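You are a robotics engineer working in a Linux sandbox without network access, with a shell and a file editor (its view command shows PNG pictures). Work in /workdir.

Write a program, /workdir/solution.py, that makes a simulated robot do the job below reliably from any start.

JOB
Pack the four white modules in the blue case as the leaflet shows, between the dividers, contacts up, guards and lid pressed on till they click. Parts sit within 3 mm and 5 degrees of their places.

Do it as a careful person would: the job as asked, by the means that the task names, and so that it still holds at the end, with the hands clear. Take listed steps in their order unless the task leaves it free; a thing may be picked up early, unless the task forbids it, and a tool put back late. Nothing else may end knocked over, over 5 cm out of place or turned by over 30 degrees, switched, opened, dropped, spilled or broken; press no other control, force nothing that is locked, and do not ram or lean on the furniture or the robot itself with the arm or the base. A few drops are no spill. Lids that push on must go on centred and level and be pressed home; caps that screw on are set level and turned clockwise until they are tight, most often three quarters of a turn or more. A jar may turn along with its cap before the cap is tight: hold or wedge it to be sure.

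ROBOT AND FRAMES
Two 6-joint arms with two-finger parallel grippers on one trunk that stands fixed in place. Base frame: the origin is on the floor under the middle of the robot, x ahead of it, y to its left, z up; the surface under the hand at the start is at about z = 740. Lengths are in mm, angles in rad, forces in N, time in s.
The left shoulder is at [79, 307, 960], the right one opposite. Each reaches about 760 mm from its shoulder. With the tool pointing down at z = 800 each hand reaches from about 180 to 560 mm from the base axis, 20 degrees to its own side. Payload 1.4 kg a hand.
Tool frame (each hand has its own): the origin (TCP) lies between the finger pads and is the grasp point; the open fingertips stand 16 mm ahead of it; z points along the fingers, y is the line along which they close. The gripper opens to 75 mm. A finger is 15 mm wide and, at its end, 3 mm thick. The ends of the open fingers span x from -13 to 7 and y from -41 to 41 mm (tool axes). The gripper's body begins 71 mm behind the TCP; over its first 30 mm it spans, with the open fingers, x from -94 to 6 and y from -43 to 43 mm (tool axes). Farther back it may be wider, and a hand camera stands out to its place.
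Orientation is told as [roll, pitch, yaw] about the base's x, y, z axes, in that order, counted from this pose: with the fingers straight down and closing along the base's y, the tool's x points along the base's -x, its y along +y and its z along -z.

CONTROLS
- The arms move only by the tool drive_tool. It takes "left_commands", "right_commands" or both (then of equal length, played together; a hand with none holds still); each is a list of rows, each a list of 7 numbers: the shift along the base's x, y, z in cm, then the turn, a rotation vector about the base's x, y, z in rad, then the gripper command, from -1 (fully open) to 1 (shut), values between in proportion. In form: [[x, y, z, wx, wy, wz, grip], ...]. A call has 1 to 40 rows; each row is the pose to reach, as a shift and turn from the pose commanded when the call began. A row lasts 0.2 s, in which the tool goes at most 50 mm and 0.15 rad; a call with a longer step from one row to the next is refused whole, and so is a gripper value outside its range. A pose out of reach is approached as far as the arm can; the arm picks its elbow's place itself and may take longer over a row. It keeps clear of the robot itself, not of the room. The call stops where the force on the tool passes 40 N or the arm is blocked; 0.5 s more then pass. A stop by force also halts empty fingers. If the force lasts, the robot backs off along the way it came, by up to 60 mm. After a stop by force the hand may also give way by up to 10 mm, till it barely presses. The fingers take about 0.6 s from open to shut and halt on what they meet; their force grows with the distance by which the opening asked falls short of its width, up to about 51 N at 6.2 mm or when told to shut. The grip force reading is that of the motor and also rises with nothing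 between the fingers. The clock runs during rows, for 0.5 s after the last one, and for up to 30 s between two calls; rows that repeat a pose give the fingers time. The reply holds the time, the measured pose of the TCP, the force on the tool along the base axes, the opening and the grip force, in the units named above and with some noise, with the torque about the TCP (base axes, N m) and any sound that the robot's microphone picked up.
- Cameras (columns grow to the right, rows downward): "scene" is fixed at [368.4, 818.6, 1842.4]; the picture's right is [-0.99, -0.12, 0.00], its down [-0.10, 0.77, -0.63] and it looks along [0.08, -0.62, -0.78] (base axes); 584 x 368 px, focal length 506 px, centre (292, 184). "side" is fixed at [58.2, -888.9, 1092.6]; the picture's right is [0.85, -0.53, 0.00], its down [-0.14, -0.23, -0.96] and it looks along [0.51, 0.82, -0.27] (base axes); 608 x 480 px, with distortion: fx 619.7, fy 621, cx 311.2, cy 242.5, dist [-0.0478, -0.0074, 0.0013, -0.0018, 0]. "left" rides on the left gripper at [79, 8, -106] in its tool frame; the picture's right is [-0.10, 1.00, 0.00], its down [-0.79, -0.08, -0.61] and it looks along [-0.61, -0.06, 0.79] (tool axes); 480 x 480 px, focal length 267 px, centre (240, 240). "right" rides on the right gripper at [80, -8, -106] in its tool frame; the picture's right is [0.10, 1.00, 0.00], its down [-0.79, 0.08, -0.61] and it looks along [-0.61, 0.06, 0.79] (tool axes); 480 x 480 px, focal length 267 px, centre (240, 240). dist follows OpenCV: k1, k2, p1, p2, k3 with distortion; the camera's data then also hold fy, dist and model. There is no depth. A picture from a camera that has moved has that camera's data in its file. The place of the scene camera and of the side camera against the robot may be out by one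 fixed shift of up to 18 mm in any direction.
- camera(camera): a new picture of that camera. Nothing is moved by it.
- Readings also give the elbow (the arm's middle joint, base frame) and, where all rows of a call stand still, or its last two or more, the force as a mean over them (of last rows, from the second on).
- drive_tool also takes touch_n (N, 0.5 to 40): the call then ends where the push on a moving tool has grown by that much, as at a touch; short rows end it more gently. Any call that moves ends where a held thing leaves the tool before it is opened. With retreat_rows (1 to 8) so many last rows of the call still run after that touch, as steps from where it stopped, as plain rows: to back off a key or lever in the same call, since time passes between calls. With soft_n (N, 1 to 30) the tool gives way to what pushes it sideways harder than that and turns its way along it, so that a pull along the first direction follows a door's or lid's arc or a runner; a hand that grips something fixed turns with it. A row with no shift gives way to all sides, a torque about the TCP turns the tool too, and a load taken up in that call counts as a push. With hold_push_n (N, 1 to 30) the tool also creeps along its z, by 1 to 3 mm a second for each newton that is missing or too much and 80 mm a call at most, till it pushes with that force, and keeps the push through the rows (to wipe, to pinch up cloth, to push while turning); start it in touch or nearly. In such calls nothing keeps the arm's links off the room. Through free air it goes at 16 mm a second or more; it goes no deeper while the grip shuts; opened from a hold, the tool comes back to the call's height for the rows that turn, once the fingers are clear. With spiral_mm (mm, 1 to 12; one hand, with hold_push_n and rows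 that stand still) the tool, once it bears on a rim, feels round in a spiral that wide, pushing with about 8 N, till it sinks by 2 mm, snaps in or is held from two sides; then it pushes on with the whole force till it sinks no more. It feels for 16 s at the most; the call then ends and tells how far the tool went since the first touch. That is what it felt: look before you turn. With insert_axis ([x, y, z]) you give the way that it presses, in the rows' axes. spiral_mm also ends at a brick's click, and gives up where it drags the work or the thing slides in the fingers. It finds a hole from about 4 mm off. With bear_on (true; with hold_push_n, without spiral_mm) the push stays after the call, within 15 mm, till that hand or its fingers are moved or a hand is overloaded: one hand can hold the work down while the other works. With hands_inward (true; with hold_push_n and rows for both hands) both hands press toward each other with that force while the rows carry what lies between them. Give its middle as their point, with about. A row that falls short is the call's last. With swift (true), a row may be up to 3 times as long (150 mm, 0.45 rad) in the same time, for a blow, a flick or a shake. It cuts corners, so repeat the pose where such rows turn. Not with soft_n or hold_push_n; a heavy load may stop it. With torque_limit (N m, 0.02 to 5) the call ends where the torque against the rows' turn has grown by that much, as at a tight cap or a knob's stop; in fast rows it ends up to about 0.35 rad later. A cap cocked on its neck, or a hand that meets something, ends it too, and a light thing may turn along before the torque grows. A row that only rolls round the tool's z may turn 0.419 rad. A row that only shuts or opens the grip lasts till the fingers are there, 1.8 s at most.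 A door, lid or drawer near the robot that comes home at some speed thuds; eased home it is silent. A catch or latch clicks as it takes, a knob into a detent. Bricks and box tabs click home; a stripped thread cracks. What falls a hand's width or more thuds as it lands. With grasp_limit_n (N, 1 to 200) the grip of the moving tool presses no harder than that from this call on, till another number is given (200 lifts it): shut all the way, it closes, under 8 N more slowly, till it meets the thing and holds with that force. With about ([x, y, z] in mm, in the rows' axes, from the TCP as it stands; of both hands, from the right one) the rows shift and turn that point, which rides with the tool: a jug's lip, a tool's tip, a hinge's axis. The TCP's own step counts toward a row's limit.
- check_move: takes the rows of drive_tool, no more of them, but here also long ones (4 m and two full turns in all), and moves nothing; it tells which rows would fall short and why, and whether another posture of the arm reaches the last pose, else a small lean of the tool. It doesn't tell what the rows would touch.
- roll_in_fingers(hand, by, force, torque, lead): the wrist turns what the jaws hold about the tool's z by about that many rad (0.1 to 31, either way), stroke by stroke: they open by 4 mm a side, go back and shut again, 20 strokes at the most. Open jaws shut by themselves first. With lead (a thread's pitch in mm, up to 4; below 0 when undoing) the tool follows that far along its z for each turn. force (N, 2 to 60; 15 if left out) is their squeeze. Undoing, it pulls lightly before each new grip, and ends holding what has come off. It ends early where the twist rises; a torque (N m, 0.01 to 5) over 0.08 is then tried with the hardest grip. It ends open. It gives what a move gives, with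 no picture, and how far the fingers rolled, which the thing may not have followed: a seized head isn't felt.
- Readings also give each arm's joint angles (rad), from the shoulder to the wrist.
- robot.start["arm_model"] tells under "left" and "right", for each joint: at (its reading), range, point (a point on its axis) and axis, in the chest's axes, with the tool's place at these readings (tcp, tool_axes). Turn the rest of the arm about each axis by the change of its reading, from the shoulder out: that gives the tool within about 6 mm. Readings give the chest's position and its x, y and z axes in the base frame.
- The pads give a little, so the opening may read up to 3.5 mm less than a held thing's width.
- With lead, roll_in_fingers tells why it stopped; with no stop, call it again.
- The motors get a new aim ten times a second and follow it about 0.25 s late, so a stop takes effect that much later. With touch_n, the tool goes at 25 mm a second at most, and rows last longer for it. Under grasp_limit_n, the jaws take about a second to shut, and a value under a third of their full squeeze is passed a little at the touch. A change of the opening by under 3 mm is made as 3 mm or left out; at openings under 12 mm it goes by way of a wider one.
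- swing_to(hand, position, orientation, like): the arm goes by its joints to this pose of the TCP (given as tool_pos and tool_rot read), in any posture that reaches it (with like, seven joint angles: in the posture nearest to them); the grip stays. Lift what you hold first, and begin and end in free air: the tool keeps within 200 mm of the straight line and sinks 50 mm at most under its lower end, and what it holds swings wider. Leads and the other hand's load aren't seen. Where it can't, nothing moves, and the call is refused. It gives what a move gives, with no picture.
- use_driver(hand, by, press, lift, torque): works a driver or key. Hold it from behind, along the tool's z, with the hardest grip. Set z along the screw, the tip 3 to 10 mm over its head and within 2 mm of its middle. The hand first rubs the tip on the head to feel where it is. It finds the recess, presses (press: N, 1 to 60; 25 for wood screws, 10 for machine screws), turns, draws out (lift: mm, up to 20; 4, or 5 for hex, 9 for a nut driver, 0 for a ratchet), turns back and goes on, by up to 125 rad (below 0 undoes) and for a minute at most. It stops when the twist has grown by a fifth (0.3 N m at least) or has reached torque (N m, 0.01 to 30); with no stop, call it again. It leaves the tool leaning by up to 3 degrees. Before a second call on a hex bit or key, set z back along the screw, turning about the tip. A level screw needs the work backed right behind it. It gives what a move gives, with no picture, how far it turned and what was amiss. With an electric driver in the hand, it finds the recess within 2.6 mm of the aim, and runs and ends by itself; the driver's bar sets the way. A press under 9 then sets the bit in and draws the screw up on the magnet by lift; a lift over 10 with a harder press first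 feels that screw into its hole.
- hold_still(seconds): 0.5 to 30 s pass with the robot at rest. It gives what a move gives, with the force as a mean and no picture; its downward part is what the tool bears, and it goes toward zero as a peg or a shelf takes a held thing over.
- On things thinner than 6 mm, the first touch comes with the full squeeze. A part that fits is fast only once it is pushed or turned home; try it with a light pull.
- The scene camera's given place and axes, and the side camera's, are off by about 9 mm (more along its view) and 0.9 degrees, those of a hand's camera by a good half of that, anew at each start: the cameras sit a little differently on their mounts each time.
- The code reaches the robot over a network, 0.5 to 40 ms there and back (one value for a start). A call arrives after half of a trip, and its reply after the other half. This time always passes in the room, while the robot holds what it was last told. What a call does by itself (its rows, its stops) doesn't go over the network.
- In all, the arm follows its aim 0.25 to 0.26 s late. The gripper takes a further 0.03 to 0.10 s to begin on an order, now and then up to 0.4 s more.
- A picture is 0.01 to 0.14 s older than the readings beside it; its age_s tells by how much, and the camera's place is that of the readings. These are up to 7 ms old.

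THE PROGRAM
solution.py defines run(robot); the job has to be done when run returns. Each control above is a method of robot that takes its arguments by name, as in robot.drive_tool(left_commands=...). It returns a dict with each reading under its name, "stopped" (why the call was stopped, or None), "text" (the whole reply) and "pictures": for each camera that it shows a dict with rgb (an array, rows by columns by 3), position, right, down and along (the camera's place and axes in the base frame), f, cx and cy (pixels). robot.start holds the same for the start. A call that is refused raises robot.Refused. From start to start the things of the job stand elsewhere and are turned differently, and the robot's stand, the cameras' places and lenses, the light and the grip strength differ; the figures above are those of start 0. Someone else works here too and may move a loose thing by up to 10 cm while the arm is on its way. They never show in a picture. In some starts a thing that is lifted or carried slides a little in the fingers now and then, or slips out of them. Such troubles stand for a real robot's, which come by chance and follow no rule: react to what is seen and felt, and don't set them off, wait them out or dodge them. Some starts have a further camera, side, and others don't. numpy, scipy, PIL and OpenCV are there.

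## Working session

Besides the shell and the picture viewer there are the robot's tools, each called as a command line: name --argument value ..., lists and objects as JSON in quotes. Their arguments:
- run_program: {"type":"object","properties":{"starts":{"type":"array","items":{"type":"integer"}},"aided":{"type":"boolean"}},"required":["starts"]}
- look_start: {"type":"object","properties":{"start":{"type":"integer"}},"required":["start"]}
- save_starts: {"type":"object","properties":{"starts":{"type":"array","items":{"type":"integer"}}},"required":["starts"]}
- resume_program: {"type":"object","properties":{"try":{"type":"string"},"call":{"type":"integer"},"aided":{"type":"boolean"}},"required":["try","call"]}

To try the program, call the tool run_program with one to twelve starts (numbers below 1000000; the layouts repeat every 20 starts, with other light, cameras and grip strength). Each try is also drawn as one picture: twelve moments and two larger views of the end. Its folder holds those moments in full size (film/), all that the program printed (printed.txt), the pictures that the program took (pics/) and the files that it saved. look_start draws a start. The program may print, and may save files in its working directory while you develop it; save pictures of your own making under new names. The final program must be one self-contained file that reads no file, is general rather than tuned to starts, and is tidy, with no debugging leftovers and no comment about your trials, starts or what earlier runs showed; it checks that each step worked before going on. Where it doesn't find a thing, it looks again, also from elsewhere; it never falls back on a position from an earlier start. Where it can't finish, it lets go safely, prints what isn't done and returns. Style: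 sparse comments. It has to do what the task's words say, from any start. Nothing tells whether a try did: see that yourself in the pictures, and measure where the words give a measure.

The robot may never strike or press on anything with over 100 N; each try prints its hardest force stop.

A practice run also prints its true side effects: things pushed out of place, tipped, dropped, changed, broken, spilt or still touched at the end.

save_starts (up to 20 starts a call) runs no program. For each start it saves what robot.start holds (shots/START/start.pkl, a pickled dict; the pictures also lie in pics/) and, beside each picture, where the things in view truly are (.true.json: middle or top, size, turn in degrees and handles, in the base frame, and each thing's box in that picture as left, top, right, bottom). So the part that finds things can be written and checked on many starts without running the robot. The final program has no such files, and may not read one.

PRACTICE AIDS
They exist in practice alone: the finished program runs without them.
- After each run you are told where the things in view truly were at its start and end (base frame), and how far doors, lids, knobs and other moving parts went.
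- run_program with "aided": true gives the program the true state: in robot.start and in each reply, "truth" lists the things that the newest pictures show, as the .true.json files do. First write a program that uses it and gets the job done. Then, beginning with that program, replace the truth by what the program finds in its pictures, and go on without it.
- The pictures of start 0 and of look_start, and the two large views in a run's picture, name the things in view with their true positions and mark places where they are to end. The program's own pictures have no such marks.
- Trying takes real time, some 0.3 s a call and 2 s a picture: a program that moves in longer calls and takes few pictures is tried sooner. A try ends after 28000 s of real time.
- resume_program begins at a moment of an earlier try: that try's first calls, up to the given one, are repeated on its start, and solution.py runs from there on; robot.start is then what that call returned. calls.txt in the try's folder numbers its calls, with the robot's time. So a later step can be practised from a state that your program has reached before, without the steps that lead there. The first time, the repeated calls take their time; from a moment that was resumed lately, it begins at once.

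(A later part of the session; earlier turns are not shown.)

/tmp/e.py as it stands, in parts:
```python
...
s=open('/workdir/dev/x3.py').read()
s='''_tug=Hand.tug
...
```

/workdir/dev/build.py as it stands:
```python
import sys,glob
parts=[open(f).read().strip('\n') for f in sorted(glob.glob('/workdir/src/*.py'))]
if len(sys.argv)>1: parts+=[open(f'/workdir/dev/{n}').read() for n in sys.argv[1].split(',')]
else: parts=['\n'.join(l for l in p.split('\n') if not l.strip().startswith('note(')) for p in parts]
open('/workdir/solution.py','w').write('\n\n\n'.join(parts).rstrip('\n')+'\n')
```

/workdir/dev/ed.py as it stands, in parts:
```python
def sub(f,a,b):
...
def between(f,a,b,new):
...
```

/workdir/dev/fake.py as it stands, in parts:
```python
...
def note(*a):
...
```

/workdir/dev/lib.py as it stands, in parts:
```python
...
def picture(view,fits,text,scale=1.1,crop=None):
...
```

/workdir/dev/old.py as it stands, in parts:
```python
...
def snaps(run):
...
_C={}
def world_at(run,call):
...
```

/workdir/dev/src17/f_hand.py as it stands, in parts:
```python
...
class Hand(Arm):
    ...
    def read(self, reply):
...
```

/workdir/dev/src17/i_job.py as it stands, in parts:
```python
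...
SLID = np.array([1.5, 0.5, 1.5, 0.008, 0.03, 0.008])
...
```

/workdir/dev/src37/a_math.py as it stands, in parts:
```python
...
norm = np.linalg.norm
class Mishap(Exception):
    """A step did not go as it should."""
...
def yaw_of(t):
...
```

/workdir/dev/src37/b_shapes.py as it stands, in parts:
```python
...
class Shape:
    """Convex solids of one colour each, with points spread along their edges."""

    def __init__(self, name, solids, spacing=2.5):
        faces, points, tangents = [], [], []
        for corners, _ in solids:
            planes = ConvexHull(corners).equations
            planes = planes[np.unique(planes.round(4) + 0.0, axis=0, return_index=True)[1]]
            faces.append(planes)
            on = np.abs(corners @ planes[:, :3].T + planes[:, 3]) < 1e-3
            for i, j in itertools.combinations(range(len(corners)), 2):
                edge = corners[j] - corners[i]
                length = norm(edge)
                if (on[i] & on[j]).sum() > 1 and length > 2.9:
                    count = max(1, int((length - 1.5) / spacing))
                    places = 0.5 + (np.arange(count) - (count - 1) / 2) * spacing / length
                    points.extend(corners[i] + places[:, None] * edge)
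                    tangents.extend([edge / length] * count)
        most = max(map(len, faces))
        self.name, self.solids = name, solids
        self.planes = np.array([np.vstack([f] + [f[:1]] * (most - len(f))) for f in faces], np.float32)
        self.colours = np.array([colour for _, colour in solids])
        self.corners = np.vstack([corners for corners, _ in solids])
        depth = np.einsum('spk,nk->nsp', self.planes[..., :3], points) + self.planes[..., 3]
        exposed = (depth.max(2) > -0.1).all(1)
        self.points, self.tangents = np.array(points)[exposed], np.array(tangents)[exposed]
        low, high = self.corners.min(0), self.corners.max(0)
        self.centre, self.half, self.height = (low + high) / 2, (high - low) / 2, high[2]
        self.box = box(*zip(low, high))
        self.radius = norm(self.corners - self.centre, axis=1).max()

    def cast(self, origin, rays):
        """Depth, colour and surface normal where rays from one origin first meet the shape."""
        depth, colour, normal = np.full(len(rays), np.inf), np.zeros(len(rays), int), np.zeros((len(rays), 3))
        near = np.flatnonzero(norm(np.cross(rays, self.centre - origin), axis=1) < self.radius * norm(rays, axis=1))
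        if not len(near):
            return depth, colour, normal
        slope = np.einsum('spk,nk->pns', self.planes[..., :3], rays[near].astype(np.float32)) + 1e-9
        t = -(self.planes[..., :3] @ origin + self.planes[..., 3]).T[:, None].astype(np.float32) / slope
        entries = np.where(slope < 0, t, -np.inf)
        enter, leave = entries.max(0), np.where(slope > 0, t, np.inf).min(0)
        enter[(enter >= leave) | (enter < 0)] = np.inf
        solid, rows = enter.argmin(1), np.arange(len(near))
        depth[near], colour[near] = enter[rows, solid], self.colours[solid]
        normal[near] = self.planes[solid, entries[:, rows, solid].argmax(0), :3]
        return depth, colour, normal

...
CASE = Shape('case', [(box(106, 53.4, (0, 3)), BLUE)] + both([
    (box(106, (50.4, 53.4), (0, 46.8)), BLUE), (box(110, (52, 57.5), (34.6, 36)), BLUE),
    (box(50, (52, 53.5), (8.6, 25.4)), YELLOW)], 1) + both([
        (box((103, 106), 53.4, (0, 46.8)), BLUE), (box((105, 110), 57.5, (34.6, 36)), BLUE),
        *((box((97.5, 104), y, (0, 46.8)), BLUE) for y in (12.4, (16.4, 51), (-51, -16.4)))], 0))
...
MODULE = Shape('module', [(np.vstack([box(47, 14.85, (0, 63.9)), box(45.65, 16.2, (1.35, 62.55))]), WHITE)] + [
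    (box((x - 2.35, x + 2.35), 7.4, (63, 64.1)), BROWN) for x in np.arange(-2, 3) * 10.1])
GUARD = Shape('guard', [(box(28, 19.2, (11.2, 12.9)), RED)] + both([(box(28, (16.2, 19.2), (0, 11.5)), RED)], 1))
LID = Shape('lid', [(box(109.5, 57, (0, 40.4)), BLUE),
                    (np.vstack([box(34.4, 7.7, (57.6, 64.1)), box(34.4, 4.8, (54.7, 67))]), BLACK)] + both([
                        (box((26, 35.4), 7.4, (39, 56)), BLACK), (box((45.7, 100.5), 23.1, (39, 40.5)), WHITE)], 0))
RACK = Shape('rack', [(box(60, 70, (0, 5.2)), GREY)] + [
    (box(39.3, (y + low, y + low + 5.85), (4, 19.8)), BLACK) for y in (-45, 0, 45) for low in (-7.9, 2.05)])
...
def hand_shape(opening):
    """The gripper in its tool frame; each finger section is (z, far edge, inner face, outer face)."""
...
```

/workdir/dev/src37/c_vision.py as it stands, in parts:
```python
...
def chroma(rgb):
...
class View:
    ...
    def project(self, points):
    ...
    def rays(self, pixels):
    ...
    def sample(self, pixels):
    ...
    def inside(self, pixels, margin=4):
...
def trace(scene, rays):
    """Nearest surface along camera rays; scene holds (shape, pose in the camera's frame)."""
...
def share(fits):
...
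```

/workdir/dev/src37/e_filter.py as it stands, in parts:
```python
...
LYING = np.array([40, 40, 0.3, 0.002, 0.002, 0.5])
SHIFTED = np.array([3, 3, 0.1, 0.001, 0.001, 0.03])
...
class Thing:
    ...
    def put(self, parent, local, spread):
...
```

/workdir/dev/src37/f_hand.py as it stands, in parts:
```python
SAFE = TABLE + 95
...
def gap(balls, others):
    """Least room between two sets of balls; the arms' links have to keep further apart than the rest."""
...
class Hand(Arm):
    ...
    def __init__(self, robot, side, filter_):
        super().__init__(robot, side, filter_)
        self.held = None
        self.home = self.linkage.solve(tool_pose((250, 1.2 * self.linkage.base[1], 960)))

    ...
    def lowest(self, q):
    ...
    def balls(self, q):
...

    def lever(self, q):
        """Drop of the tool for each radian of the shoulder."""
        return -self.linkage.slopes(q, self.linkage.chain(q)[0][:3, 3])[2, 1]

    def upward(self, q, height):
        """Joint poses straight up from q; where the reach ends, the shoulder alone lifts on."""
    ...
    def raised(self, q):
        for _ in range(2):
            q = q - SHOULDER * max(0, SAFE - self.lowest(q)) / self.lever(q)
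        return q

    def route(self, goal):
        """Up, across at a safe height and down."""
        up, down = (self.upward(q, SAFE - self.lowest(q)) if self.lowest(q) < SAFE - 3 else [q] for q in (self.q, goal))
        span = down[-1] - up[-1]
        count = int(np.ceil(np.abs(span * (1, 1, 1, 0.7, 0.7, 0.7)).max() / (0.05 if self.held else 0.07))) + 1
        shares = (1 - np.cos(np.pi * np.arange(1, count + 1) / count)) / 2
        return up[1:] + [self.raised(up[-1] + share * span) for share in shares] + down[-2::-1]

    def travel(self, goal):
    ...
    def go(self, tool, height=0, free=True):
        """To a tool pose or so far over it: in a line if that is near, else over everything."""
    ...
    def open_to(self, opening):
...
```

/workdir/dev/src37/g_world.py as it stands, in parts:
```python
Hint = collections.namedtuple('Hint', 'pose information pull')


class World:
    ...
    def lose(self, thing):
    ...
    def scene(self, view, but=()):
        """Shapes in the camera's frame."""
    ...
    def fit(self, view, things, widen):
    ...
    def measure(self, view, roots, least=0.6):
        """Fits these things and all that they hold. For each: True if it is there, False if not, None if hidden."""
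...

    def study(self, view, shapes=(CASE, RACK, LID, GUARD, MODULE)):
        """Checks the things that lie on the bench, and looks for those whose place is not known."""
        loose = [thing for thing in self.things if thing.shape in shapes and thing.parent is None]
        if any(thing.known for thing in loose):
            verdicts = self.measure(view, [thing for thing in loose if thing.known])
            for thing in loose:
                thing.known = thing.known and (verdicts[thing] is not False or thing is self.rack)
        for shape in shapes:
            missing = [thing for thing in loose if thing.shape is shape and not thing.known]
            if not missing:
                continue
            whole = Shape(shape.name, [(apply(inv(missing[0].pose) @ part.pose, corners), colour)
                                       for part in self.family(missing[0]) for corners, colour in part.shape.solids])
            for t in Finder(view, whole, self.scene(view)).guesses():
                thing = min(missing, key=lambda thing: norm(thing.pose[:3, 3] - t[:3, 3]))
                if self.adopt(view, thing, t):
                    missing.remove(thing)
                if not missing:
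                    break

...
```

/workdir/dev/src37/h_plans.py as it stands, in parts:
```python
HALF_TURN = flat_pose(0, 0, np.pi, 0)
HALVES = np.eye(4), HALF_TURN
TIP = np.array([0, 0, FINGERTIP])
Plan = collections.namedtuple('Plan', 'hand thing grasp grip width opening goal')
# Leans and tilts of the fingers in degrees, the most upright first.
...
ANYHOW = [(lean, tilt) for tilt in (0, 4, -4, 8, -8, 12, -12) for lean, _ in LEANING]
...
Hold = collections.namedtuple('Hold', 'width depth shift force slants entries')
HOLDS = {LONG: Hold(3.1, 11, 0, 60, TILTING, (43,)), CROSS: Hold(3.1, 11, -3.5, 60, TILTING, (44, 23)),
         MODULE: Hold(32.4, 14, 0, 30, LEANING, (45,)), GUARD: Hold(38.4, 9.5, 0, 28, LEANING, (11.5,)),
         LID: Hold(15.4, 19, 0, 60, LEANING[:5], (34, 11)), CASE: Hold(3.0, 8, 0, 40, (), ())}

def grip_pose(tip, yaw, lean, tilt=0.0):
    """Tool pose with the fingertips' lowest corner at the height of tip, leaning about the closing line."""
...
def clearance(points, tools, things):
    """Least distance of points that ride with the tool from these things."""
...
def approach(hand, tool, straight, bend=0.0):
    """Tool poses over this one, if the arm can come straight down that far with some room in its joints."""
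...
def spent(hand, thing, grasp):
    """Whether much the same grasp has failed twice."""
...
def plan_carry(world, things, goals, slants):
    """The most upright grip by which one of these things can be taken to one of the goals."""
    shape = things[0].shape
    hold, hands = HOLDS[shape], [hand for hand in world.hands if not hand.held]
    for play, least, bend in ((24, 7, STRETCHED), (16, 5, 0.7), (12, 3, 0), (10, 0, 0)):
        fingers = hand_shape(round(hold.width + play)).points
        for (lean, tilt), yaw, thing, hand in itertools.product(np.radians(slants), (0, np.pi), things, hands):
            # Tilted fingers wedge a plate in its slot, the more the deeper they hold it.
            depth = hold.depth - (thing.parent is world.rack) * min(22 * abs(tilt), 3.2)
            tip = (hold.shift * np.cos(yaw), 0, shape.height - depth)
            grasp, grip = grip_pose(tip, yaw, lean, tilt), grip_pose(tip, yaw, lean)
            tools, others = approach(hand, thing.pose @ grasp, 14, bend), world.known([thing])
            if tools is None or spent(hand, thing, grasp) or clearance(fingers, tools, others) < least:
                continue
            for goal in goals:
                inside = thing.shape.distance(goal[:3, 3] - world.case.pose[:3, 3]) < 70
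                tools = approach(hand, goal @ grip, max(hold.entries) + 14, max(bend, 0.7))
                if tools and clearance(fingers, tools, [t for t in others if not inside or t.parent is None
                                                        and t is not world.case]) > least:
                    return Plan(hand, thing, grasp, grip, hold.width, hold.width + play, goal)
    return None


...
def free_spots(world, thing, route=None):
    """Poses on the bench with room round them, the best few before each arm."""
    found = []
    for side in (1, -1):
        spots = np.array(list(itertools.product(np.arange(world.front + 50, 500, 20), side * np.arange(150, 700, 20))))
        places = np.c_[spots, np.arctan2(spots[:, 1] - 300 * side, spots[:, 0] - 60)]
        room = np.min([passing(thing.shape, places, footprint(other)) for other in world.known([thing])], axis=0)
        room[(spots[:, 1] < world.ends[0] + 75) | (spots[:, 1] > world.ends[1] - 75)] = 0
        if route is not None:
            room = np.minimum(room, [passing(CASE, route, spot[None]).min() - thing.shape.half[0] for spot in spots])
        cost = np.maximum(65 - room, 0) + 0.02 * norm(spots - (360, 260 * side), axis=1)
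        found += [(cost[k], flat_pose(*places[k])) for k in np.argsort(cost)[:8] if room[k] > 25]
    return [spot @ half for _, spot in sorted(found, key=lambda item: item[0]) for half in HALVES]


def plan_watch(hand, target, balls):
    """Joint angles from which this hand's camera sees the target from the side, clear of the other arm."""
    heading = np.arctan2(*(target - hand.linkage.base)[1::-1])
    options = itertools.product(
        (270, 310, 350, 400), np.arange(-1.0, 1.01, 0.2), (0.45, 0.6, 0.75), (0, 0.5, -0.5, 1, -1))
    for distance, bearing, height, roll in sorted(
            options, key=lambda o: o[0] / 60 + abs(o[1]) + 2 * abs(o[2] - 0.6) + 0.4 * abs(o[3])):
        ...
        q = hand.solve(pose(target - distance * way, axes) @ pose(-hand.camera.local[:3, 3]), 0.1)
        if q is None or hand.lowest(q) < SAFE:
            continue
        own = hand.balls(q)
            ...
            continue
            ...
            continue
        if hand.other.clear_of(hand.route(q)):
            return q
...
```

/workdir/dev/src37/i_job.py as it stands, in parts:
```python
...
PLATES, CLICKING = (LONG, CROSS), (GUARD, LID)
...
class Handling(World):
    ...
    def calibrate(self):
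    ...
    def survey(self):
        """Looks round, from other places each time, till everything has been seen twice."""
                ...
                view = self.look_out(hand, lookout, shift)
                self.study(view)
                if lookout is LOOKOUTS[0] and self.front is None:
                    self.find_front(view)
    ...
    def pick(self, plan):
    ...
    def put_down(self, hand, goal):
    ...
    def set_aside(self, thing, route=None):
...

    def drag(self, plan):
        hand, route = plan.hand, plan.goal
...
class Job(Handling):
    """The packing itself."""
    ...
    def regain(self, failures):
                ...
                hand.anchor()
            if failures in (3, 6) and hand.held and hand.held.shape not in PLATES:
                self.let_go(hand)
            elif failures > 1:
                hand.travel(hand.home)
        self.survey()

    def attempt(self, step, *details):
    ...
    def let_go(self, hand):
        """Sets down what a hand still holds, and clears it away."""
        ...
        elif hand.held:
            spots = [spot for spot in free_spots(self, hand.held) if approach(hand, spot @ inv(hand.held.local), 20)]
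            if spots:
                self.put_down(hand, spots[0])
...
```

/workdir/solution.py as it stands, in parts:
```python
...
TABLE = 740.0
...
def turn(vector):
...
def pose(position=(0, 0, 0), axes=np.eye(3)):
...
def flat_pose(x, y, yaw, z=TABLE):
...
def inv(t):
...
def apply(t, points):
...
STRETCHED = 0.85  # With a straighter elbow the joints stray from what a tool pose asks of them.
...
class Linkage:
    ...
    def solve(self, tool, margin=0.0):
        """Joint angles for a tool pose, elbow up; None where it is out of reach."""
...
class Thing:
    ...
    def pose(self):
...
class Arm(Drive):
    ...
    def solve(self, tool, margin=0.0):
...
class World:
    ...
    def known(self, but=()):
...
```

View /workdir/view/a.png

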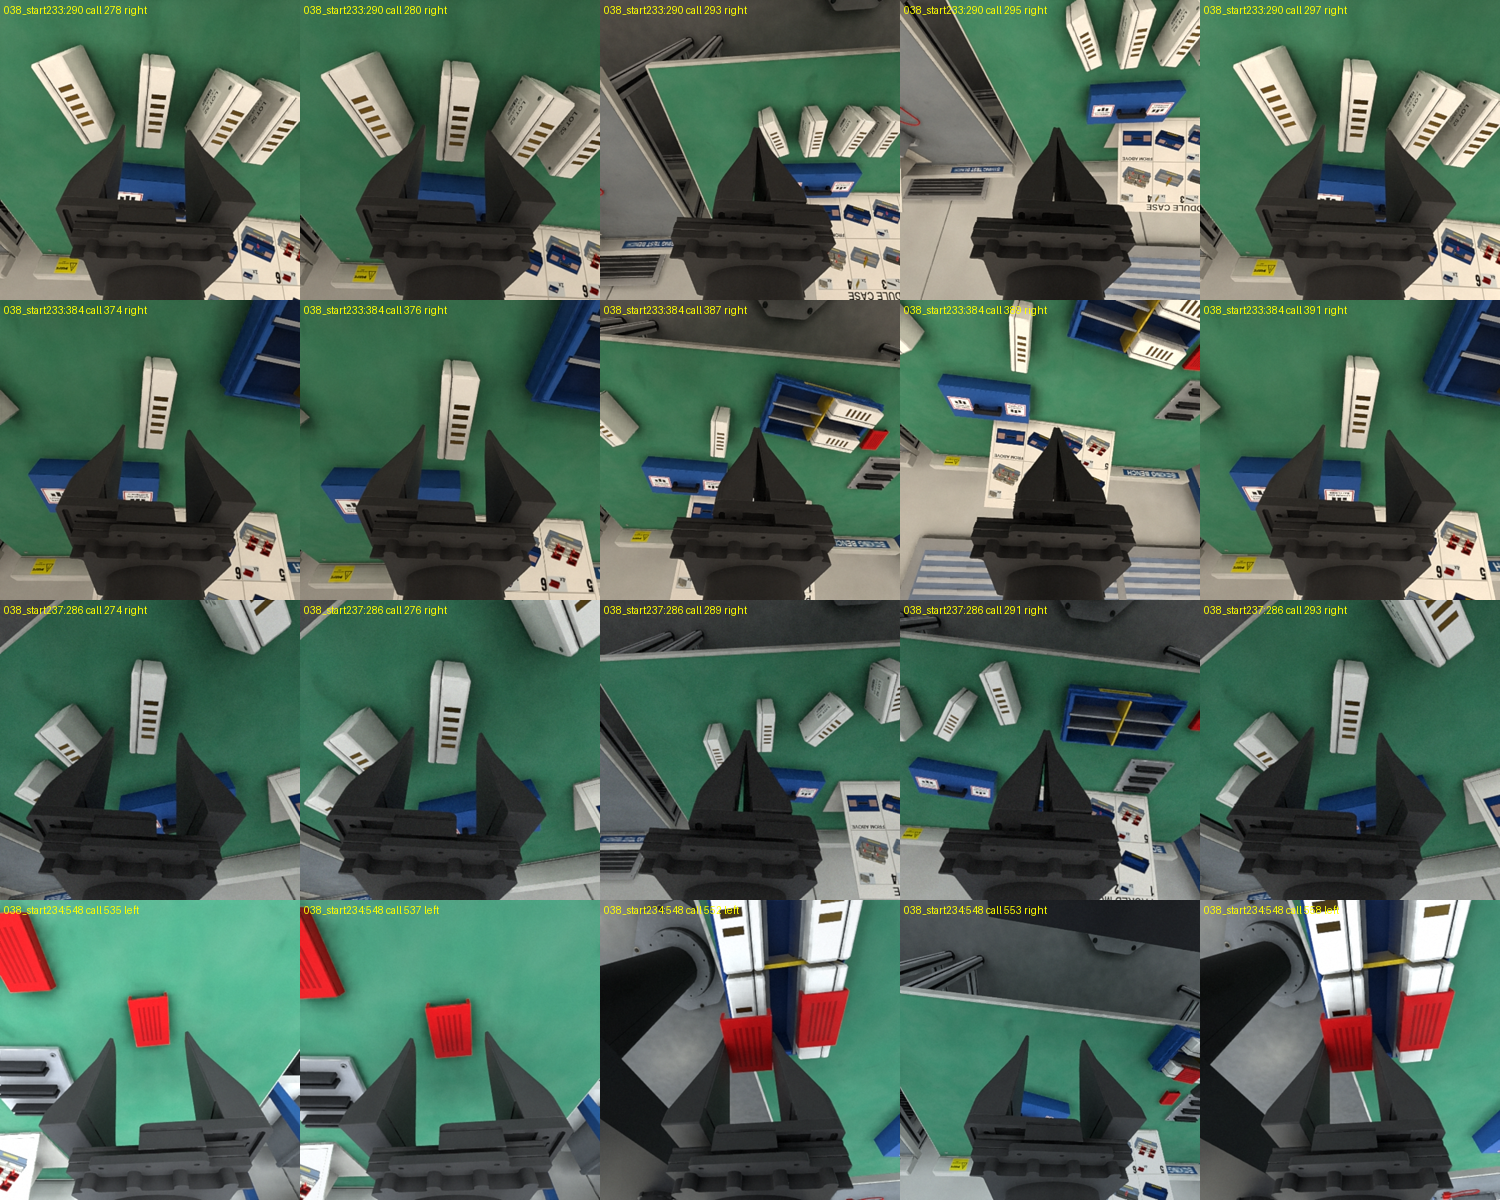

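```bash
cd /workdir && cp solution.py dev/solution38.py && cat dev/ed.py && cat > /tmp/e1.py <<'E'
exec(open('/workdir/dev/ed.py').read())
sub('b_shapes.py',"def __init__(self, name, solids, spacing=2.5):","def __init__(self, name, solids, spacing=2.5, stance=np.eye(4)):")
sub('b_shapes.py',"self.name, self.solids = name, solids","self.name, self.solids, self.stance = name, solids, stance")
sub('b_shapes.py',"""    def cast(self, origin, rays):""","""    def tipped(self, vector):
        \"\"\"The shape turned onto another face; its stance is the pose that this one then has.\"\"\"
        stance = pose((0, 0, np.abs(turn(vector)[2]) @ self.half), turn(vector)) @ pose(-self.centre)
        return Shape(self.name, [(apply(stance, corners), colour) for corners, colour in self.solids], stance=stance)

    def cast(self, origin, rays):""")
sub('b_shapes.py',"GUARD = Shape(","FALLEN = ON_SIDE, ON_END, ON_TOP = [MODULE.tipped(way) for way in np.radians([(90, 0, 0), (0, 90, 0), (180, 0, 0)])]\nGUARD = Shape(")
sub('f_hand.py',"        self.held = None\n","        self.held, self.safe = None, SAFE\n")
sub('f_hand.py',"max(0, SAFE - self.lowest(q))","max(0, self.safe - self.lowest(q))")
sub('f_hand.py',"""        up, down = (self.upward(q, SAFE - self.lowest(q)) if self.lowest(q) < SAFE - 3 else [q] for q in (self.q, goal))
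""","""        safe = self.safe
        up, down = (self.upward(q, safe - self.lowest(q)) if self.lowest(q) < safe - 3 else [q] for q in (self.q, goal))
""")
sub('f_hand.py',"""    def lever(self, q):""","""    def cramped(self, q):
        \"\"\"Whether the arm would come too near its shoulder or the trunk.\"\"\"
        own = self.balls(q)
        return (gap(own[15:], np.r_[self.linkage.base[:2], 990, 70][None]) < 10
                or (own[:, 0] - own[:, 3])[np.abs(own[:, 1]) < 230].min(initial=999) < 110)

    def lever(self, q):""")
between('h_plans.py',"        if q is None or hand.lowest(q) < SAFE:","        if hand.other.clear_of","""        if q is None or hand.lowest(q) < SAFE or hand.cramped(q) or gap(hand.balls(q), balls) < hand.berth + 5:
            continue
""")
sub('h_plans.py',"""CASE: Hold(3.0, 8, 0, 40, (), ())}""","""CASE: Hold(3.0, 8, 0, 40, (), ()),
         ON_SIDE: Hold(64, 19, 0, 40, (), (0,)), **dict.fromkeys((ON_END, ON_TOP), Hold(32.4, 28, 0, 40, (), (0,)))}""")
sub('h_plans.py',"""def plan_watch(""","""def plan_turn(world, thing, after):
    \"\"\"A grip across an upper edge of a fallen module, to set it down as another shape, and that change of frame.\"\"\"
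    shape, hold, others = thing.shape, HOLDS[thing.shape], world.known([thing])
    opening = min(hold.width + 24, 75)
    fingers = hand_shape(round(opening)).points
    spots = [spot @ flat_pose(0, 0, yaw, 0) for spot in free_spots(world, thing) for yaw in np.arange(4) * np.pi / 4]

    def fits(hand, tool, points):
        tools = apply(tool, fingers)[:, 2].min() > TABLE + 12 and approach(hand, tool, 20, STRETCHED)
        return tools and not hand.cramped(hand.solve(tool)) and clearance(points, tools, others) > 12

    for lean, half, yaw, hand in itertools.product(np.radians((40, 30, 50, 60, 20)), HALVES, (0, np.pi), world.hands):
        change = after.stance @ half @ inv(shape.stance)
        way = change[2, 0]
        grasp = grip_pose((way * (shape.half[0] - 28), 0, shape.height - hold.depth), yaw, -way * lean * np.cos(yaw))
        if not spent(hand, thing, grasp) and fits(hand, thing.pose @ grasp, fingers):
            laden = np.vstack([fingers, apply(inv(grasp), shape.points)])
            for spot in spots:
                if fits(hand, spot @ change @ grasp, laden):
                    return Plan(hand, thing, grasp, grasp, hold.width, opening, spot), change
    return None, None


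def plan_watch(""")
E
python3 /tmp/e1.py; tail -22 src/h_plans.py; ls runs | grep -c . ; ls runs/036_start221
```

```text
def sub(f,a,b):
    f='/workdir/src/'+f if '/' not in f else f
    s=open(f).read();assert s.count(a)==1,(f,a,s.count(a));open(f,'w').write(s.replace(a,b))
def between(f,a,b,new):
    f='/workdir/src/'+f if '/' not in f else f
    s=open(f).read();i=s.index(a);j=s.index(b,i) if b else len(s);open(f,'w').write(s[:i]+new+s[j:])
            laden = np.vstack([fingers, apply(inv(grasp), shape.points)])
            for spot in spots:
                if fits(hand, spot @ change @ grasp, laden):
                    return Plan(hand, thing, grasp, grasp, hold.width, opening, spot), change
    return None, None


def plan_watch(hand, target, balls):
    """Joint angles from which this hand's camera sees the target from the side, clear of the other arm."""
    heading = np.arctan2(*(target - hand.linkage.base)[1::-1])
    options = itertools.product(
        (270, 310, 350, 400), np.arange(-1.0, 1.01, 0.2), (0.45, 0.6, 0.75), (0, 0.5, -0.5, 1, -1))
    for distance, bearing, height, roll in sorted(
            options, key=lambda o: o[0] / 60 + abs(o[1]) + 2 * abs(o[2] - 0.6) + 0.4 * abs(o[3])):
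        way = turn((0, 0, heading + bearing)) @ turn((0, height, 0))[:, 0]
        axes = turn(way * roll) @ tool_pose(0, heading + bearing, 1.3 - height)[:3, :3]
        q = hand.solve(pose(target - distance * way, axes) @ pose(-hand.camera.local[:3, 3]), 0.1)
        if q is None or hand.lowest(q) < SAFE or hand.cramped(q) or gap(hand.balls(q), balls) < hand.berth + 5:
            continue
        if hand.other.clear_of(hand.route(q)):
            return q
    return None
190
calls.txt
film
film.png
log.pkl
notes.txt
pics
printed.txt
solution.py
states.pkl
```

```bash
cd /workdir && cat > /tmp/e2.py <<'E'
exec(open('/workdir/dev/ed.py').read())
sub('g_world.py',"""    def study(self, view, shapes=(CASE, RACK, LID, GUARD, MODULE)):
        \"\"\"Checks the things that lie on the bench, and looks for those whose place is not known.\"\"\"
        loose = [thing for thing in self.things if thing.shape in shapes and thing.parent is None]
""","""    def tint(self, view, thing, z):
        \"\"\"How much browner a module's face at this height is in the middle than at its ends; None if it is hidden.\"\"\"
        t, places = inv(view.camera) @ thing.pose @ thing.shape.stance, np.arange(-38, 39)
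        points = apply(t, [(x, y, z) for y in (-3, 0, 3) for x in places])
        pixels = view.project(points)
        if (abs(t[:3, 2] @ points[38]) < 0.3 * norm(points[38]) or not view.inside(pixels).all()
                or (trace(self.scene(view), view.rays(pixels))[0] < points[:, 2] - 2).any()):
            return None
        blue = chroma(view.sample(pixels.reshape(3, -1, 2)).mean(0))[:, 1]
        return blue[np.abs(places) > 29].mean() - blue[np.abs(places) < 23].mean()

    def check_contacts(self, view, thing):
        \"\"\"Turns the model of a module over if its contacts are seen to be on the opposite face.\"\"\"
        top, bottom = (self.tint(view, thing, z) for z in (MODULE.height, 0))
        if top is not None and top < 0.03 or bottom is not None and bottom > 0.08:
            note('FLIP', top, bottom)
            thing.shape = {MODULE: ON_TOP, ON_TOP: MODULE}.get(thing.shape, thing.shape)
            thing.put(None, thing.pose @ HALF_TURN, SHIFTED)

    def study(self, view, shapes=UPRIGHT):
        \"\"\"Checks the things that lie on the bench, and looks for those whose place is not known.\"\"\"
        names = [shape.name for shape in shapes]
        loose = [thing for thing in self.things if thing.shape.name in names and thing.parent is None]
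""")
sub('g_world.py',"""            missing = [thing for thing in loose if thing.shape is shape and not thing.known]
            if not missing:
                continue
""","""            missing = [thing for thing in loose if thing.shape.name == shape.name and not thing.known]
            if not missing:
                continue
            for thing in missing:
                thing.shape = shape
""")
sub('g_world.py',"""                if not missing:
                    break
""","""                if not missing:
                    break
        for thing in loose:
            if thing.shape.name == MODULE.name and thing.known and share([thing.fit]) > 0.75:
                self.check_contacts(view, thing)
""")
sub('g_world.py',"Hint = collections.namedtuple('Hint', 'pose information pull')\n","UPRIGHT = CASE, RACK, LID, GUARD, MODULE\nHint = collections.namedtuple('Hint', 'pose information pull')\n")
sub('i_job.py',"""                self.study(view)
""","""                self.study(view, (*UPRIGHT, ON_SIDE, ON_END) if any(shift) else UPRIGHT)
""")
sub('i_job.py',"""    def drag(self, plan):""","""    def stand_up(self):
        \"\"\"Gives fallen modules one quarter turn after another till their contacts are up.\"\"\"
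        for _ in range(10):
            fallen = [thing for thing in self.known() if thing.shape in FALLEN]
            for hand in self.hands:
                hand.safe = SAFE + 30 * bool(fallen)
            if not fallen:
                return
            thing = fallen[0]
            after = MODULE if thing.shape is ON_END else ON_END
            plan, change = plan_turn(self, thing, after)
            if plan is None:
                self.set_aside(thing)
                continue
            note('TURN', FALLEN.index(thing.shape), plan.hand.side, thing.pose[:2, 3], plan.goal[:2, 3], plan.grasp[:3, 2])
            self.pick(plan)
            thing.shape = after
            thing.put(plan.hand, thing.local @ inv(change), SLID)
            self.put_down(plan.hand, plan.goal)
            thing.sightings = 0
            self.survey()
        raise Mishap('a module cannot be stood up')

    def drag(self, plan):""")
sub('i_job.py',"""            if failures in (3, 6) and hand.held and hand.held.shape not in PLATES:
                self.let_go(hand)
            elif failures > 1:
                hand.travel(hand.home)
        self.survey()
""","""            if hand.held and (hand.held.plan.aside or failures in (3, 6) and hand.held.shape not in PLATES):
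                self.let_go(hand)
            elif failures > 1:
                hand.travel(hand.home)
        self.survey()
        if not any(hand.held for hand in self.hands):
            self.stand_up()
""")
sub('h_plans.py',"'hand thing grasp grip width opening goal')","'hand thing grasp grip width opening goal aside', defaults=[True])")
sub('h_plans.py',"return Plan(hand, thing, grasp, grip, hold.width, hold.width + play, goal)","return Plan(hand, thing, grasp, grip, hold.width, hold.width + play, goal, aside=not inside)")
E
python3 /tmp/e2.py; cat > dev/tint.py <<'E'
exec(open('/workdir/dev/lib.py').read());exec(open('/workdir/dev/old.py').read())
out=[];ends=[]
for run in sorted(r.split('/')[-1] for a in sys.argv[1:] for r in glob.glob(f'/workdir/runs/{a}*')):
    S=snaps(run);vals=[]
    for c in sorted(S)[8:16]:
        J,view=world_at(run,c);mods=[t for t in J.things if t.shape is MODULE and t.known and t.parent is None]
        if not mods: continue
        V=J.measure(view,mods)
        for t in mods:
            if V[t] is not False and share([t.fit])>.75:
                v=J.tint(view,t,MODULE.height)
                if v is not None: vals.append(v)
    _C.clear();print(run,len(vals),np.round(np.sort(vals),2)[[0,1,-1]]*100 if len(vals)>1 else vals,flush=True)
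E
python3 dev/tint.py 036 035 2>&1 | tail -30
```

```text
035_start200 5 [ 4.  6. 13.]
035_start205 11 [ 3.  4. 22.]
035_start206 2 [ 7. 13. 13.]
035_start212 3 [15. 18. 30.]
035_start213 5 [3. 4. 8.]
035_start214 5 [ 8.  9. 13.]
035_start215 3 [ 3. 18. 27.]
035_start217 6 [ 5.  5. 16.]
035_start218 6 [-0.  8. 15.]
035_start219 4 [2. 6. 8.]
035_start220 3 [ 5.  7. 10.]
035_start230 3 [ 5. 10. 13.]
036_start214 5 [ 7.  8. 13.]
036_start221 5 [1. 4. 9.]
036_start222 3 [0. 0. 1.]
036_start223 4 [ 8.  9. 12.]
036_start224 5 [-10.   7.   9.]
036_start225 9 [ 6. 10. 28.]
036_start226 2 [11. 24. 24.]
036_start227 4 [-1.  3. 12.]
036_start228 6 [0. 3. 7.]
036_start229 3 [ 5. 13. 17.]
036_start230 3 [ 6. 10. 14.]
036_start231 4 [ 0.  5. 14.]
```

```bash
cd /workdir && cat > dev/tint2.py <<'E'
exec(open('/workdir/dev/lib.py').read());exec(open('/workdir/dev/old.py').read())
ims=[]
for run in ['036_start222','036_start224','036_start225','036_start228','035_start213','035_start218']:
    S=snaps(run)
    for c in sorted(S)[8:16]:
        J,view=world_at(run,c);mods=[t for t in J.things if t.shape is MODULE and t.known and t.parent is None]
        if not mods: continue
        V=J.measure(view,mods)
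        for t in mods:
            v=J.tint(view,t,MODULE.height)
            if V[t] is not False and share([t.fit])>.75 and v is not None:
                T=inv(view.camera)@t.pose;g=np.stack(np.meshgrid(np.arange(-55,55,.5),np.arange(-22,22,.5),64.),-1)[:,:,0]
                im=np.clip(view.sample(view.project(apply(T,g))),0,255).astype(np.uint8)[:,:,::-1].copy()
                cv2.putText(im,'%s %.2f d%d f%.2f'%(run[-3:],v,T[2,3],abs(T[:3,2]@T[:3,3])/norm(T[:3,3])),(2,12),0,.4,(0,0,255));ims.append(im)
    _C.clear()
ims+=[ims[0]*0]*(-len(ims)%5)
cv2.imwrite('/workdir/view/a.png',np.vstack([np.hstack(ims[i:i+5]) for i in range(0,len(ims),5)]))
E
python3 dev/tint2.py
```

```text
(no output)
```

View /workdir/view/a.png

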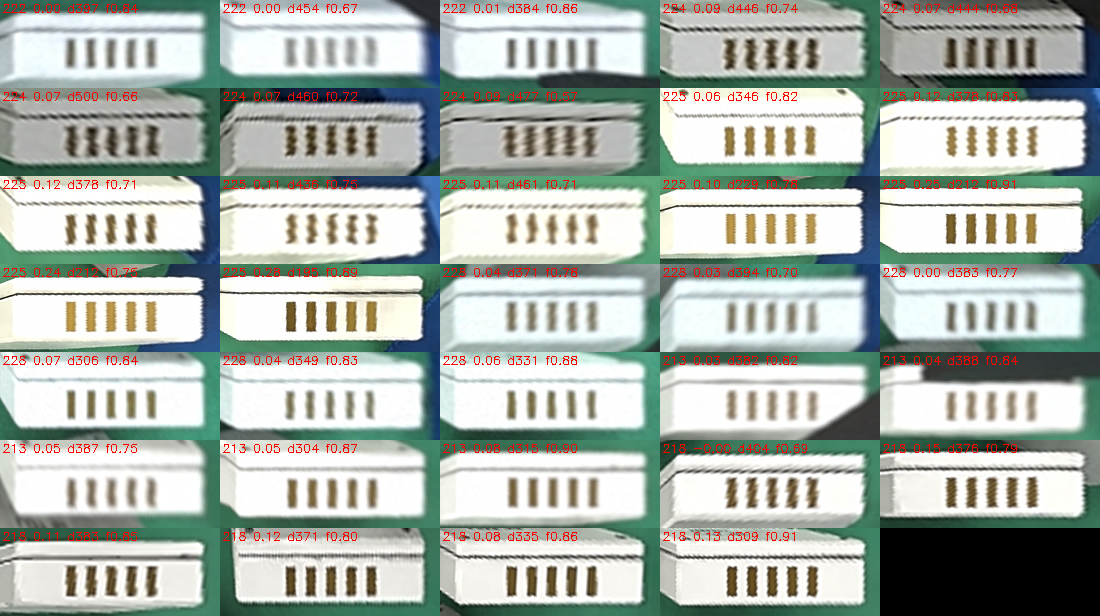

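```bash
cd /workdir && cat > /tmp/e3.py <<'E'
exec(open('/workdir/dev/ed.py').read())
between('g_world.py',"    def tint(","    def study(",'''    def shows_contacts(self, view, thing, z):
        """Whether a module's face at this height is darker in the middle than at its ends; None if in doubt."""
        t = inv(view.camera) @ thing.pose @ thing.shape.stance
        points = apply(t, [(x, y, z) for y in (-3, 0, 3) for x in range(-38, 39)])
        pixels = view.project(points)
        if (abs(t[:3, 2] @ points[38]) < 0.25 * norm(points[38]) or not view.inside(pixels).all()
                or (trace(self.scene(view), view.rays(pixels))[0] < points[:, 2] - 2).any()):
            return None
        blue = view.sample(pixels.reshape(3, -1, 2))[..., 2].mean(0)
        middle, ends = blue[15:-15].mean(), (blue[:9].mean(), blue[-9:].mean())
        note('contacts', z, middle / min(ends), middle / max(ends), abs(t[:3, 2] @ points[38]) / norm(points[38]))
        return True if middle < 0.94 * min(ends) else False if middle > 0.975 * max(ends) else None

    def check_contacts(self, view, thing):
        """Turns the model of a module over if its contacts are on the opposite face."""
        if self.shows_contacts(view, thing, MODULE.height) is False or self.shows_contacts(view, thing, 0):
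            note('FLIP')
            thing.shape = {MODULE: ON_TOP, ON_TOP: MODULE}.get(thing.shape, thing.shape)
            thing.put(None, thing.pose @ HALF_TURN, SHIFTED)

''')
E
python3 /tmp/e3.py; cat > dev/tint.py <<'E'
exec(open('/workdir/dev/lib.py').read());exec(open('/workdir/dev/old.py').read())
vals=[]
def note(*a):
    if a[0]=='contacts': vals.append((a[3],a[2],a[4],a[1],run,c))
for run in sorted(r.split('/')[-1] for a in sys.argv[1:] for r in glob.glob(f'/workdir/runs/{a}*')):
    S=snaps(run)
    for c in sorted(S)[8:20]:
        J,view=world_at(run,c);mods=[t for t in J.things if t.shape is MODULE and t.known and t.parent is None]
        if not mods: continue
        V=J.measure(view,mods)
        for t in mods:
            if V[t] is not False and share([t.fit])>.75: J.check_contacts(view,t)
    _C.clear()
vals.sort(reverse=True);print(len(vals))
for v in vals[:8]: print('%.3f %.3f %.2f'%v[:3],v[3:])
print(np.percentile([v[0] for v in vals],[5,50,95])*100)
E
python3 dev/tint.py 036 035 2>&1 | tail -30 & python3 dev/tint.py 033 032 2>&1 | tail; wait
```

```text
131
1.059 1.073 0.62 (np.float64(64.1), '035_start218', 26)
0.978 1.017 0.82 (np.float64(64.1), '036_start231', 26)
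0.964 0.981 0.64 (np.float64(64.1), '036_start221', 26)
0.919 1.975 0.66 (np.float64(64.1), '036_start224', 26)
0.909 0.934 0.69 (np.float64(64.1), '035_start230', 26)
0.895 0.898 0.70 (np.float64(64.1), '036_start228', 32)
0.881 0.987 0.87 (np.float64(64.1), '035_start215', 24)
0.873 0.904 0.75 (np.float64(64.1), '035_start219', 24)
[57.6 70.4 87.7]
119
1.028 1.074 0.61 (np.float64(64.1), '032_start198', 26)
0.971 0.979 0.63 (np.float64(64.1), '033_start201', 26)
0.921 1.089 0.78 (np.float64(64.1), '033_start216', 26)
0.881 1.060 0.82 (np.float64(64.1), '033_start207', 26)
0.847 0.894 0.81 (np.float64(64.1), '033_start211', 26)
0.826 0.853 0.79 (np.float64(64.1), '033_start202', 26)
0.812 0.837 0.65 (np.float64(64.1), '032_start194', 28)
0.807 0.808 0.82 (np.float64(64.1), '032_start191', 26)
[53.4 69.7 81.3]
```

```bash
cd /workdir && cat > dev/tint2.py <<'E'
exec(open('/workdir/dev/lib.py').read());exec(open('/workdir/dev/old.py').read())
ims=[]
def note(*a):
    if a[0]=='contacts': print(run,a[1:],t.fit.hits,t.fit.expected,t.sightings)
for run in ['035_start218','036_start231','032_start198','033_start201']:
    J,view=world_at(run,26);mods=[t for t in J.things if t.shape is MODULE and t.known and t.parent is None]
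    V=J.measure(view,mods)
    for t in mods: J.shows_contacts(view,t,MODULE.height)
    ims.append(picture(view,[t.fit for t in mods],run,1.2))
    _C.clear()
cv2.imwrite('/workdir/view/a.png',np.vstack([np.hstack(ims[:2]),np.hstack(ims[2:])]))
E
python3 dev/tint2.py
```

```text
035_start218 (np.float64(64.1), np.float32(1.0732834), np.float32(1.0592736), np.float64(0.6155383135215828)) 126 127 2
035_start218 (np.float64(64.1), np.float32(0.6461859), np.float32(0.6254376), np.float64(0.7210576979324671)) 93 96 2
035_start218 (np.float64(64.1), np.float32(0.68366313), np.float32(0.66928476), np.float64(0.7914416200366606)) 100 101 2
036_start231 (np.float64(64.1), np.float32(1.017443), np.float32(0.9778274), np.float64(0.8172529403375148)) 135 137 2
032_start198 (np.float64(64.1), np.float32(1.0744791), np.float32(1.0276017), np.float64(0.6089233197053396)) 121 123 2
032_start198 (np.float64(64.1), np.float32(0.75026435), np.float32(0.7471858), np.float64(0.7134520614658539)) 93 95 2
032_start198 (np.float64(64.1), np.float32(0.73551935), np.float32(0.7322957), np.float64(0.7825333250318951)) 97 99 2
033_start201 (np.float64(64.1), np.float32(0.979467), np.float32(0.9705227), np.float64(0.6308267997885776)) 141 143 2
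033_start201 (np.float64(64.1), np.float32(0.6745311), np.float32(0.673206), np.float64(0.7785394579253526)) 98 99 2
```

View /workdir/view/a.png

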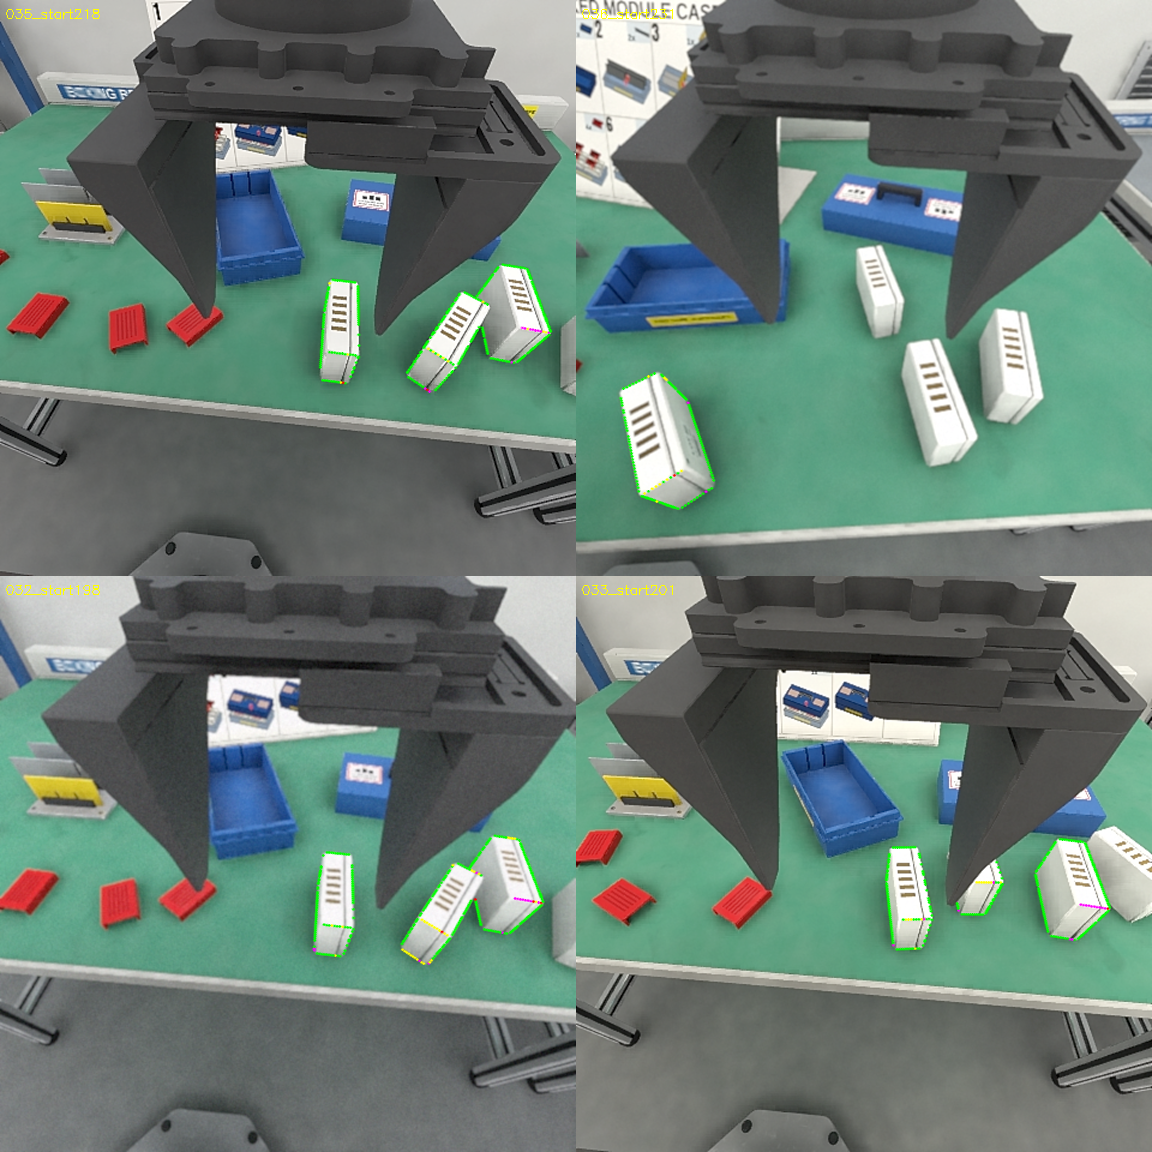

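```bash
cd /workdir && cat > /tmp/e4.py <<'E'
exec(open('/workdir/dev/ed.py').read())
sub('g_world.py',"for y in (-3, 0, 3) for x in range(-38, 39)])","for y in range(-9, 10, 3) for x in range(-38, 39)])")
sub('g_world.py',"pixels.reshape(3, -1, 2))[..., 2].mean(0)","pixels.reshape(7, -1, 2))[..., 2].mean(0)")
sub('g_world.py',"if thing.shape.name == MODULE.name and thing.known and share([thing.fit]) > 0.75:","if thing.known and (thing.shape in FALLEN or thing.shape is MODULE and thing.plan):")
sub('g_world.py',"""        if self.shows_contacts(view, thing, MODULE.height) is False or self.shows_contacts(view, thing, 0):
""","""        top, bottom = (self.shows_contacts(view, thing, z) for z in (MODULE.height, 0))
        if share([thing.fit]) > 0.75 and (top is False or bottom):
""")
sub('i_job.py',"""            spots = [spot for spot in free_spots(self, hand.held) if approach(hand, spot @ inv(hand.held.local), 20)]
""","""            plan = hand.held.plan
            spots = [plan.goal] * plan.aside + free_spots(self, hand.held)
            spots = [spot for spot in spots if approach(hand, spot @ inv(hand.held.local), 20)]
""")
E
python3 /tmp/e4.py; cat > dev/turnmap.py <<'E'
exec(open('/workdir/dev/lib.py').read());exec(open('/workdir/dev/old.py').read())
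def note(*a): pass
S=snaps('036_start221');J,view=world_at('036_start221',[c for c in sorted(S) if c>420][0]);J.ends=[-700,500]
print([(t.shape.name[:3],t.pose[:2,3].round().tolist()) for t in J.known() if t.parent is None],J.front)
mods=[t for t in J.things if t.shape is MODULE and t.parent is None];t=mods[0]
for m in mods[1:]: m.known=False
for h in J.hands: h.held=None
for shape,nm in zip(FALLEN,('side','end','top')):
  for x,y in ((320,-250),(400,-350),(480,-300),(400,-520),(380,-650)):
    out=[];t0=time.time()
    for yaw in np.radians(np.arange(0,360,30)):
        t.shape=shape;t.put(None,flat_pose(x,y,yaw),SHIFTED)
        plan,ch=plan_turn(J,t,MODULE if shape is ON_END else ON_END)
        if plan: out.append('%s%d'%(plan.hand.side[0],np.degrees(np.arccos(-plan.grasp[2,2]))+.5))
        else: out.append('--A' if plan_carry(J,[t],free_spots(J,t),ANYHOW) else '---')
    print(nm,x,y,' '.join(out),'%.1fs'%((time.time()-t0)/12),flush=True)
E
python3 dev/turnmap.py
```

```text
[('cas', [388.0, -10.0]), ('lid', [613.0, -366.0]), ('rac', [596.0, 192.0]), ('mod', [396.0, -204.0]), ('mod', [457.0, -460.0]), ('gua', [354.0, 245.0]), ('gua', [358.0, 368.0]), ('gua', [481.0, 387.0]), ('gua', [453.0, 215.0])] 309.0
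side 320 -250 r30 r30 r40 r40 r40 r40 r30 r30 r40 r40 r40 r40 0.0s
side 400 -350 r40 r40 r40 r40 r40 r40 r40 r40 r40 r40 r40 r40 0.0s
side 480 -300 r40 r40 r40 r40 r30 r40 r40 r40 r40 r40 r30 r40 0.0s
side 400 -520 r40 r40 r40 r40 r40 r40 r40 r40 r40 r40 r40 r40 0.0s
side 380 -650 r40 r40 r40 r40 r40 r40 r40 r40 r40 r40 r40 r40 0.0s
end 320 -250 --A --A r40 r40 r40 r40 r40 r40 r40 r40 r40 --A 0.0s
end 400 -350 --A --A r40 r40 r40 r40 r40 r40 r40 r40 --A --A 0.0s
end 480 -300 --A --A --A r40 r40 r40 r40 r40 r40 r40 --A --A 0.0s
end 400 -520 --A --A r40 r40 r40 r40 r40 r40 r40 --A --A --A 0.0s
end 380 -650 --A --A r40 r40 r40 r40 r40 r40 --A --A --A --A 0.0s
top 320 -250 r30 r30 r40 r40 r40 r40 r30 r30 r40 r40 r40 r40 0.0s
top 400 -350 r40 r40 r40 r40 r40 r40 r40 r40 r40 r40 r40 r40 0.0s
top 480 -300 r40 r40 r40 r40 r40 r40 r40 r40 r40 r40 r40 r40 0.0s
top 400 -520 r40 r40 r40 r40 r40 r40 r40 r40 r40 r40 r40 r40 0.0s
top 380 -650 r40 r40 r40 r40 r40 r40 r40 r40 r40 r40 r40 r40 0.0s
```

```bash
cd /workdir && cat > /tmp/e5.py <<'E'
exec(open('/workdir/dev/ed.py').read())
sub('h_plans.py',"""        places = np.c_[spots, np.arctan2(spots[:, 1] - 300 * side, spots[:, 0] - 60)]
""","""        # The wide faces of a module on its end are turned to the arm, which then gets at both narrow ones.
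        places = np.c_[spots, np.arctan2(spots[:, 1] - 300 * side, spots[:, 0] - 60) + (thing.shape is ON_END) * np.pi / 2]
""")
sub('h_plans.py',"for spot in free_spots(world, thing) for yaw in np.arange(4) * np.pi / 4]","for yaw in np.radians((90, 45, 135, 0)) for spot in free_spots(world, thing)]")
E
python3 /tmp/e5.py; cat > dev/tip.py <<'E'
def _run(robot):
    J=Job(robot);J.calibrate();J.attempt(lambda:None)
    rng=np.random.default_rng(int(abs(robot.start['left_tool_pos'][0])*10))
    mods=sorted([t for t in J.things if t.shape is MODULE],key=lambda t:-t.pose[1,3])
    for k,thing in enumerate(mods[:3]):
        try:
            spots=[s for s in free_spots(J,thing) if k==2 and s[1,3]>0 or s[1,3]<0]
            plan=plan_carry(J,[thing],[thing.pose],ANYHOW)
            if plan is None: print('no plan');continue
            J.pick(plan);hand=plan.hand
            for _ in range(300):
                spot=spots[rng.integers(len(spots))]@flat_pose(0,0,rng.uniform(-3.2,3.2),0)
                tilt=rng.choice([-1,1])*0.7
                goal=spot@pose((0,32*np.sin(tilt),16),turn((tilt,0,0)))@inv(thing.local)
                if approach(hand,goal,20,.8) and clearance(hand_shape(75).points,[goal],J.known([thing]))>20: break
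            hand.go(goal,20);hand.go(goal,0)
            hand.held=None;hand.open_to(75);hand.go(pose(-60*goal[:3,2])@goal,free=False)
            thing.put(None,spot,LYING);J.lose(thing);hand.travel(hand.home)
            note('TIPPED',spot[:2,3],yaw_of(spot))
            n=len(LOG);J.attempt(lambda:None);print(k,'calls',len(LOG)-n,thing.pose[:3,3].round())
        except Mishap as m:
            print('FAILED',m);note('FAILED',m);break
    for h in J.hands: J.let_go(h)
E
python3 dev/build.py rec.py,tip.py
```

```text
(no output)
```

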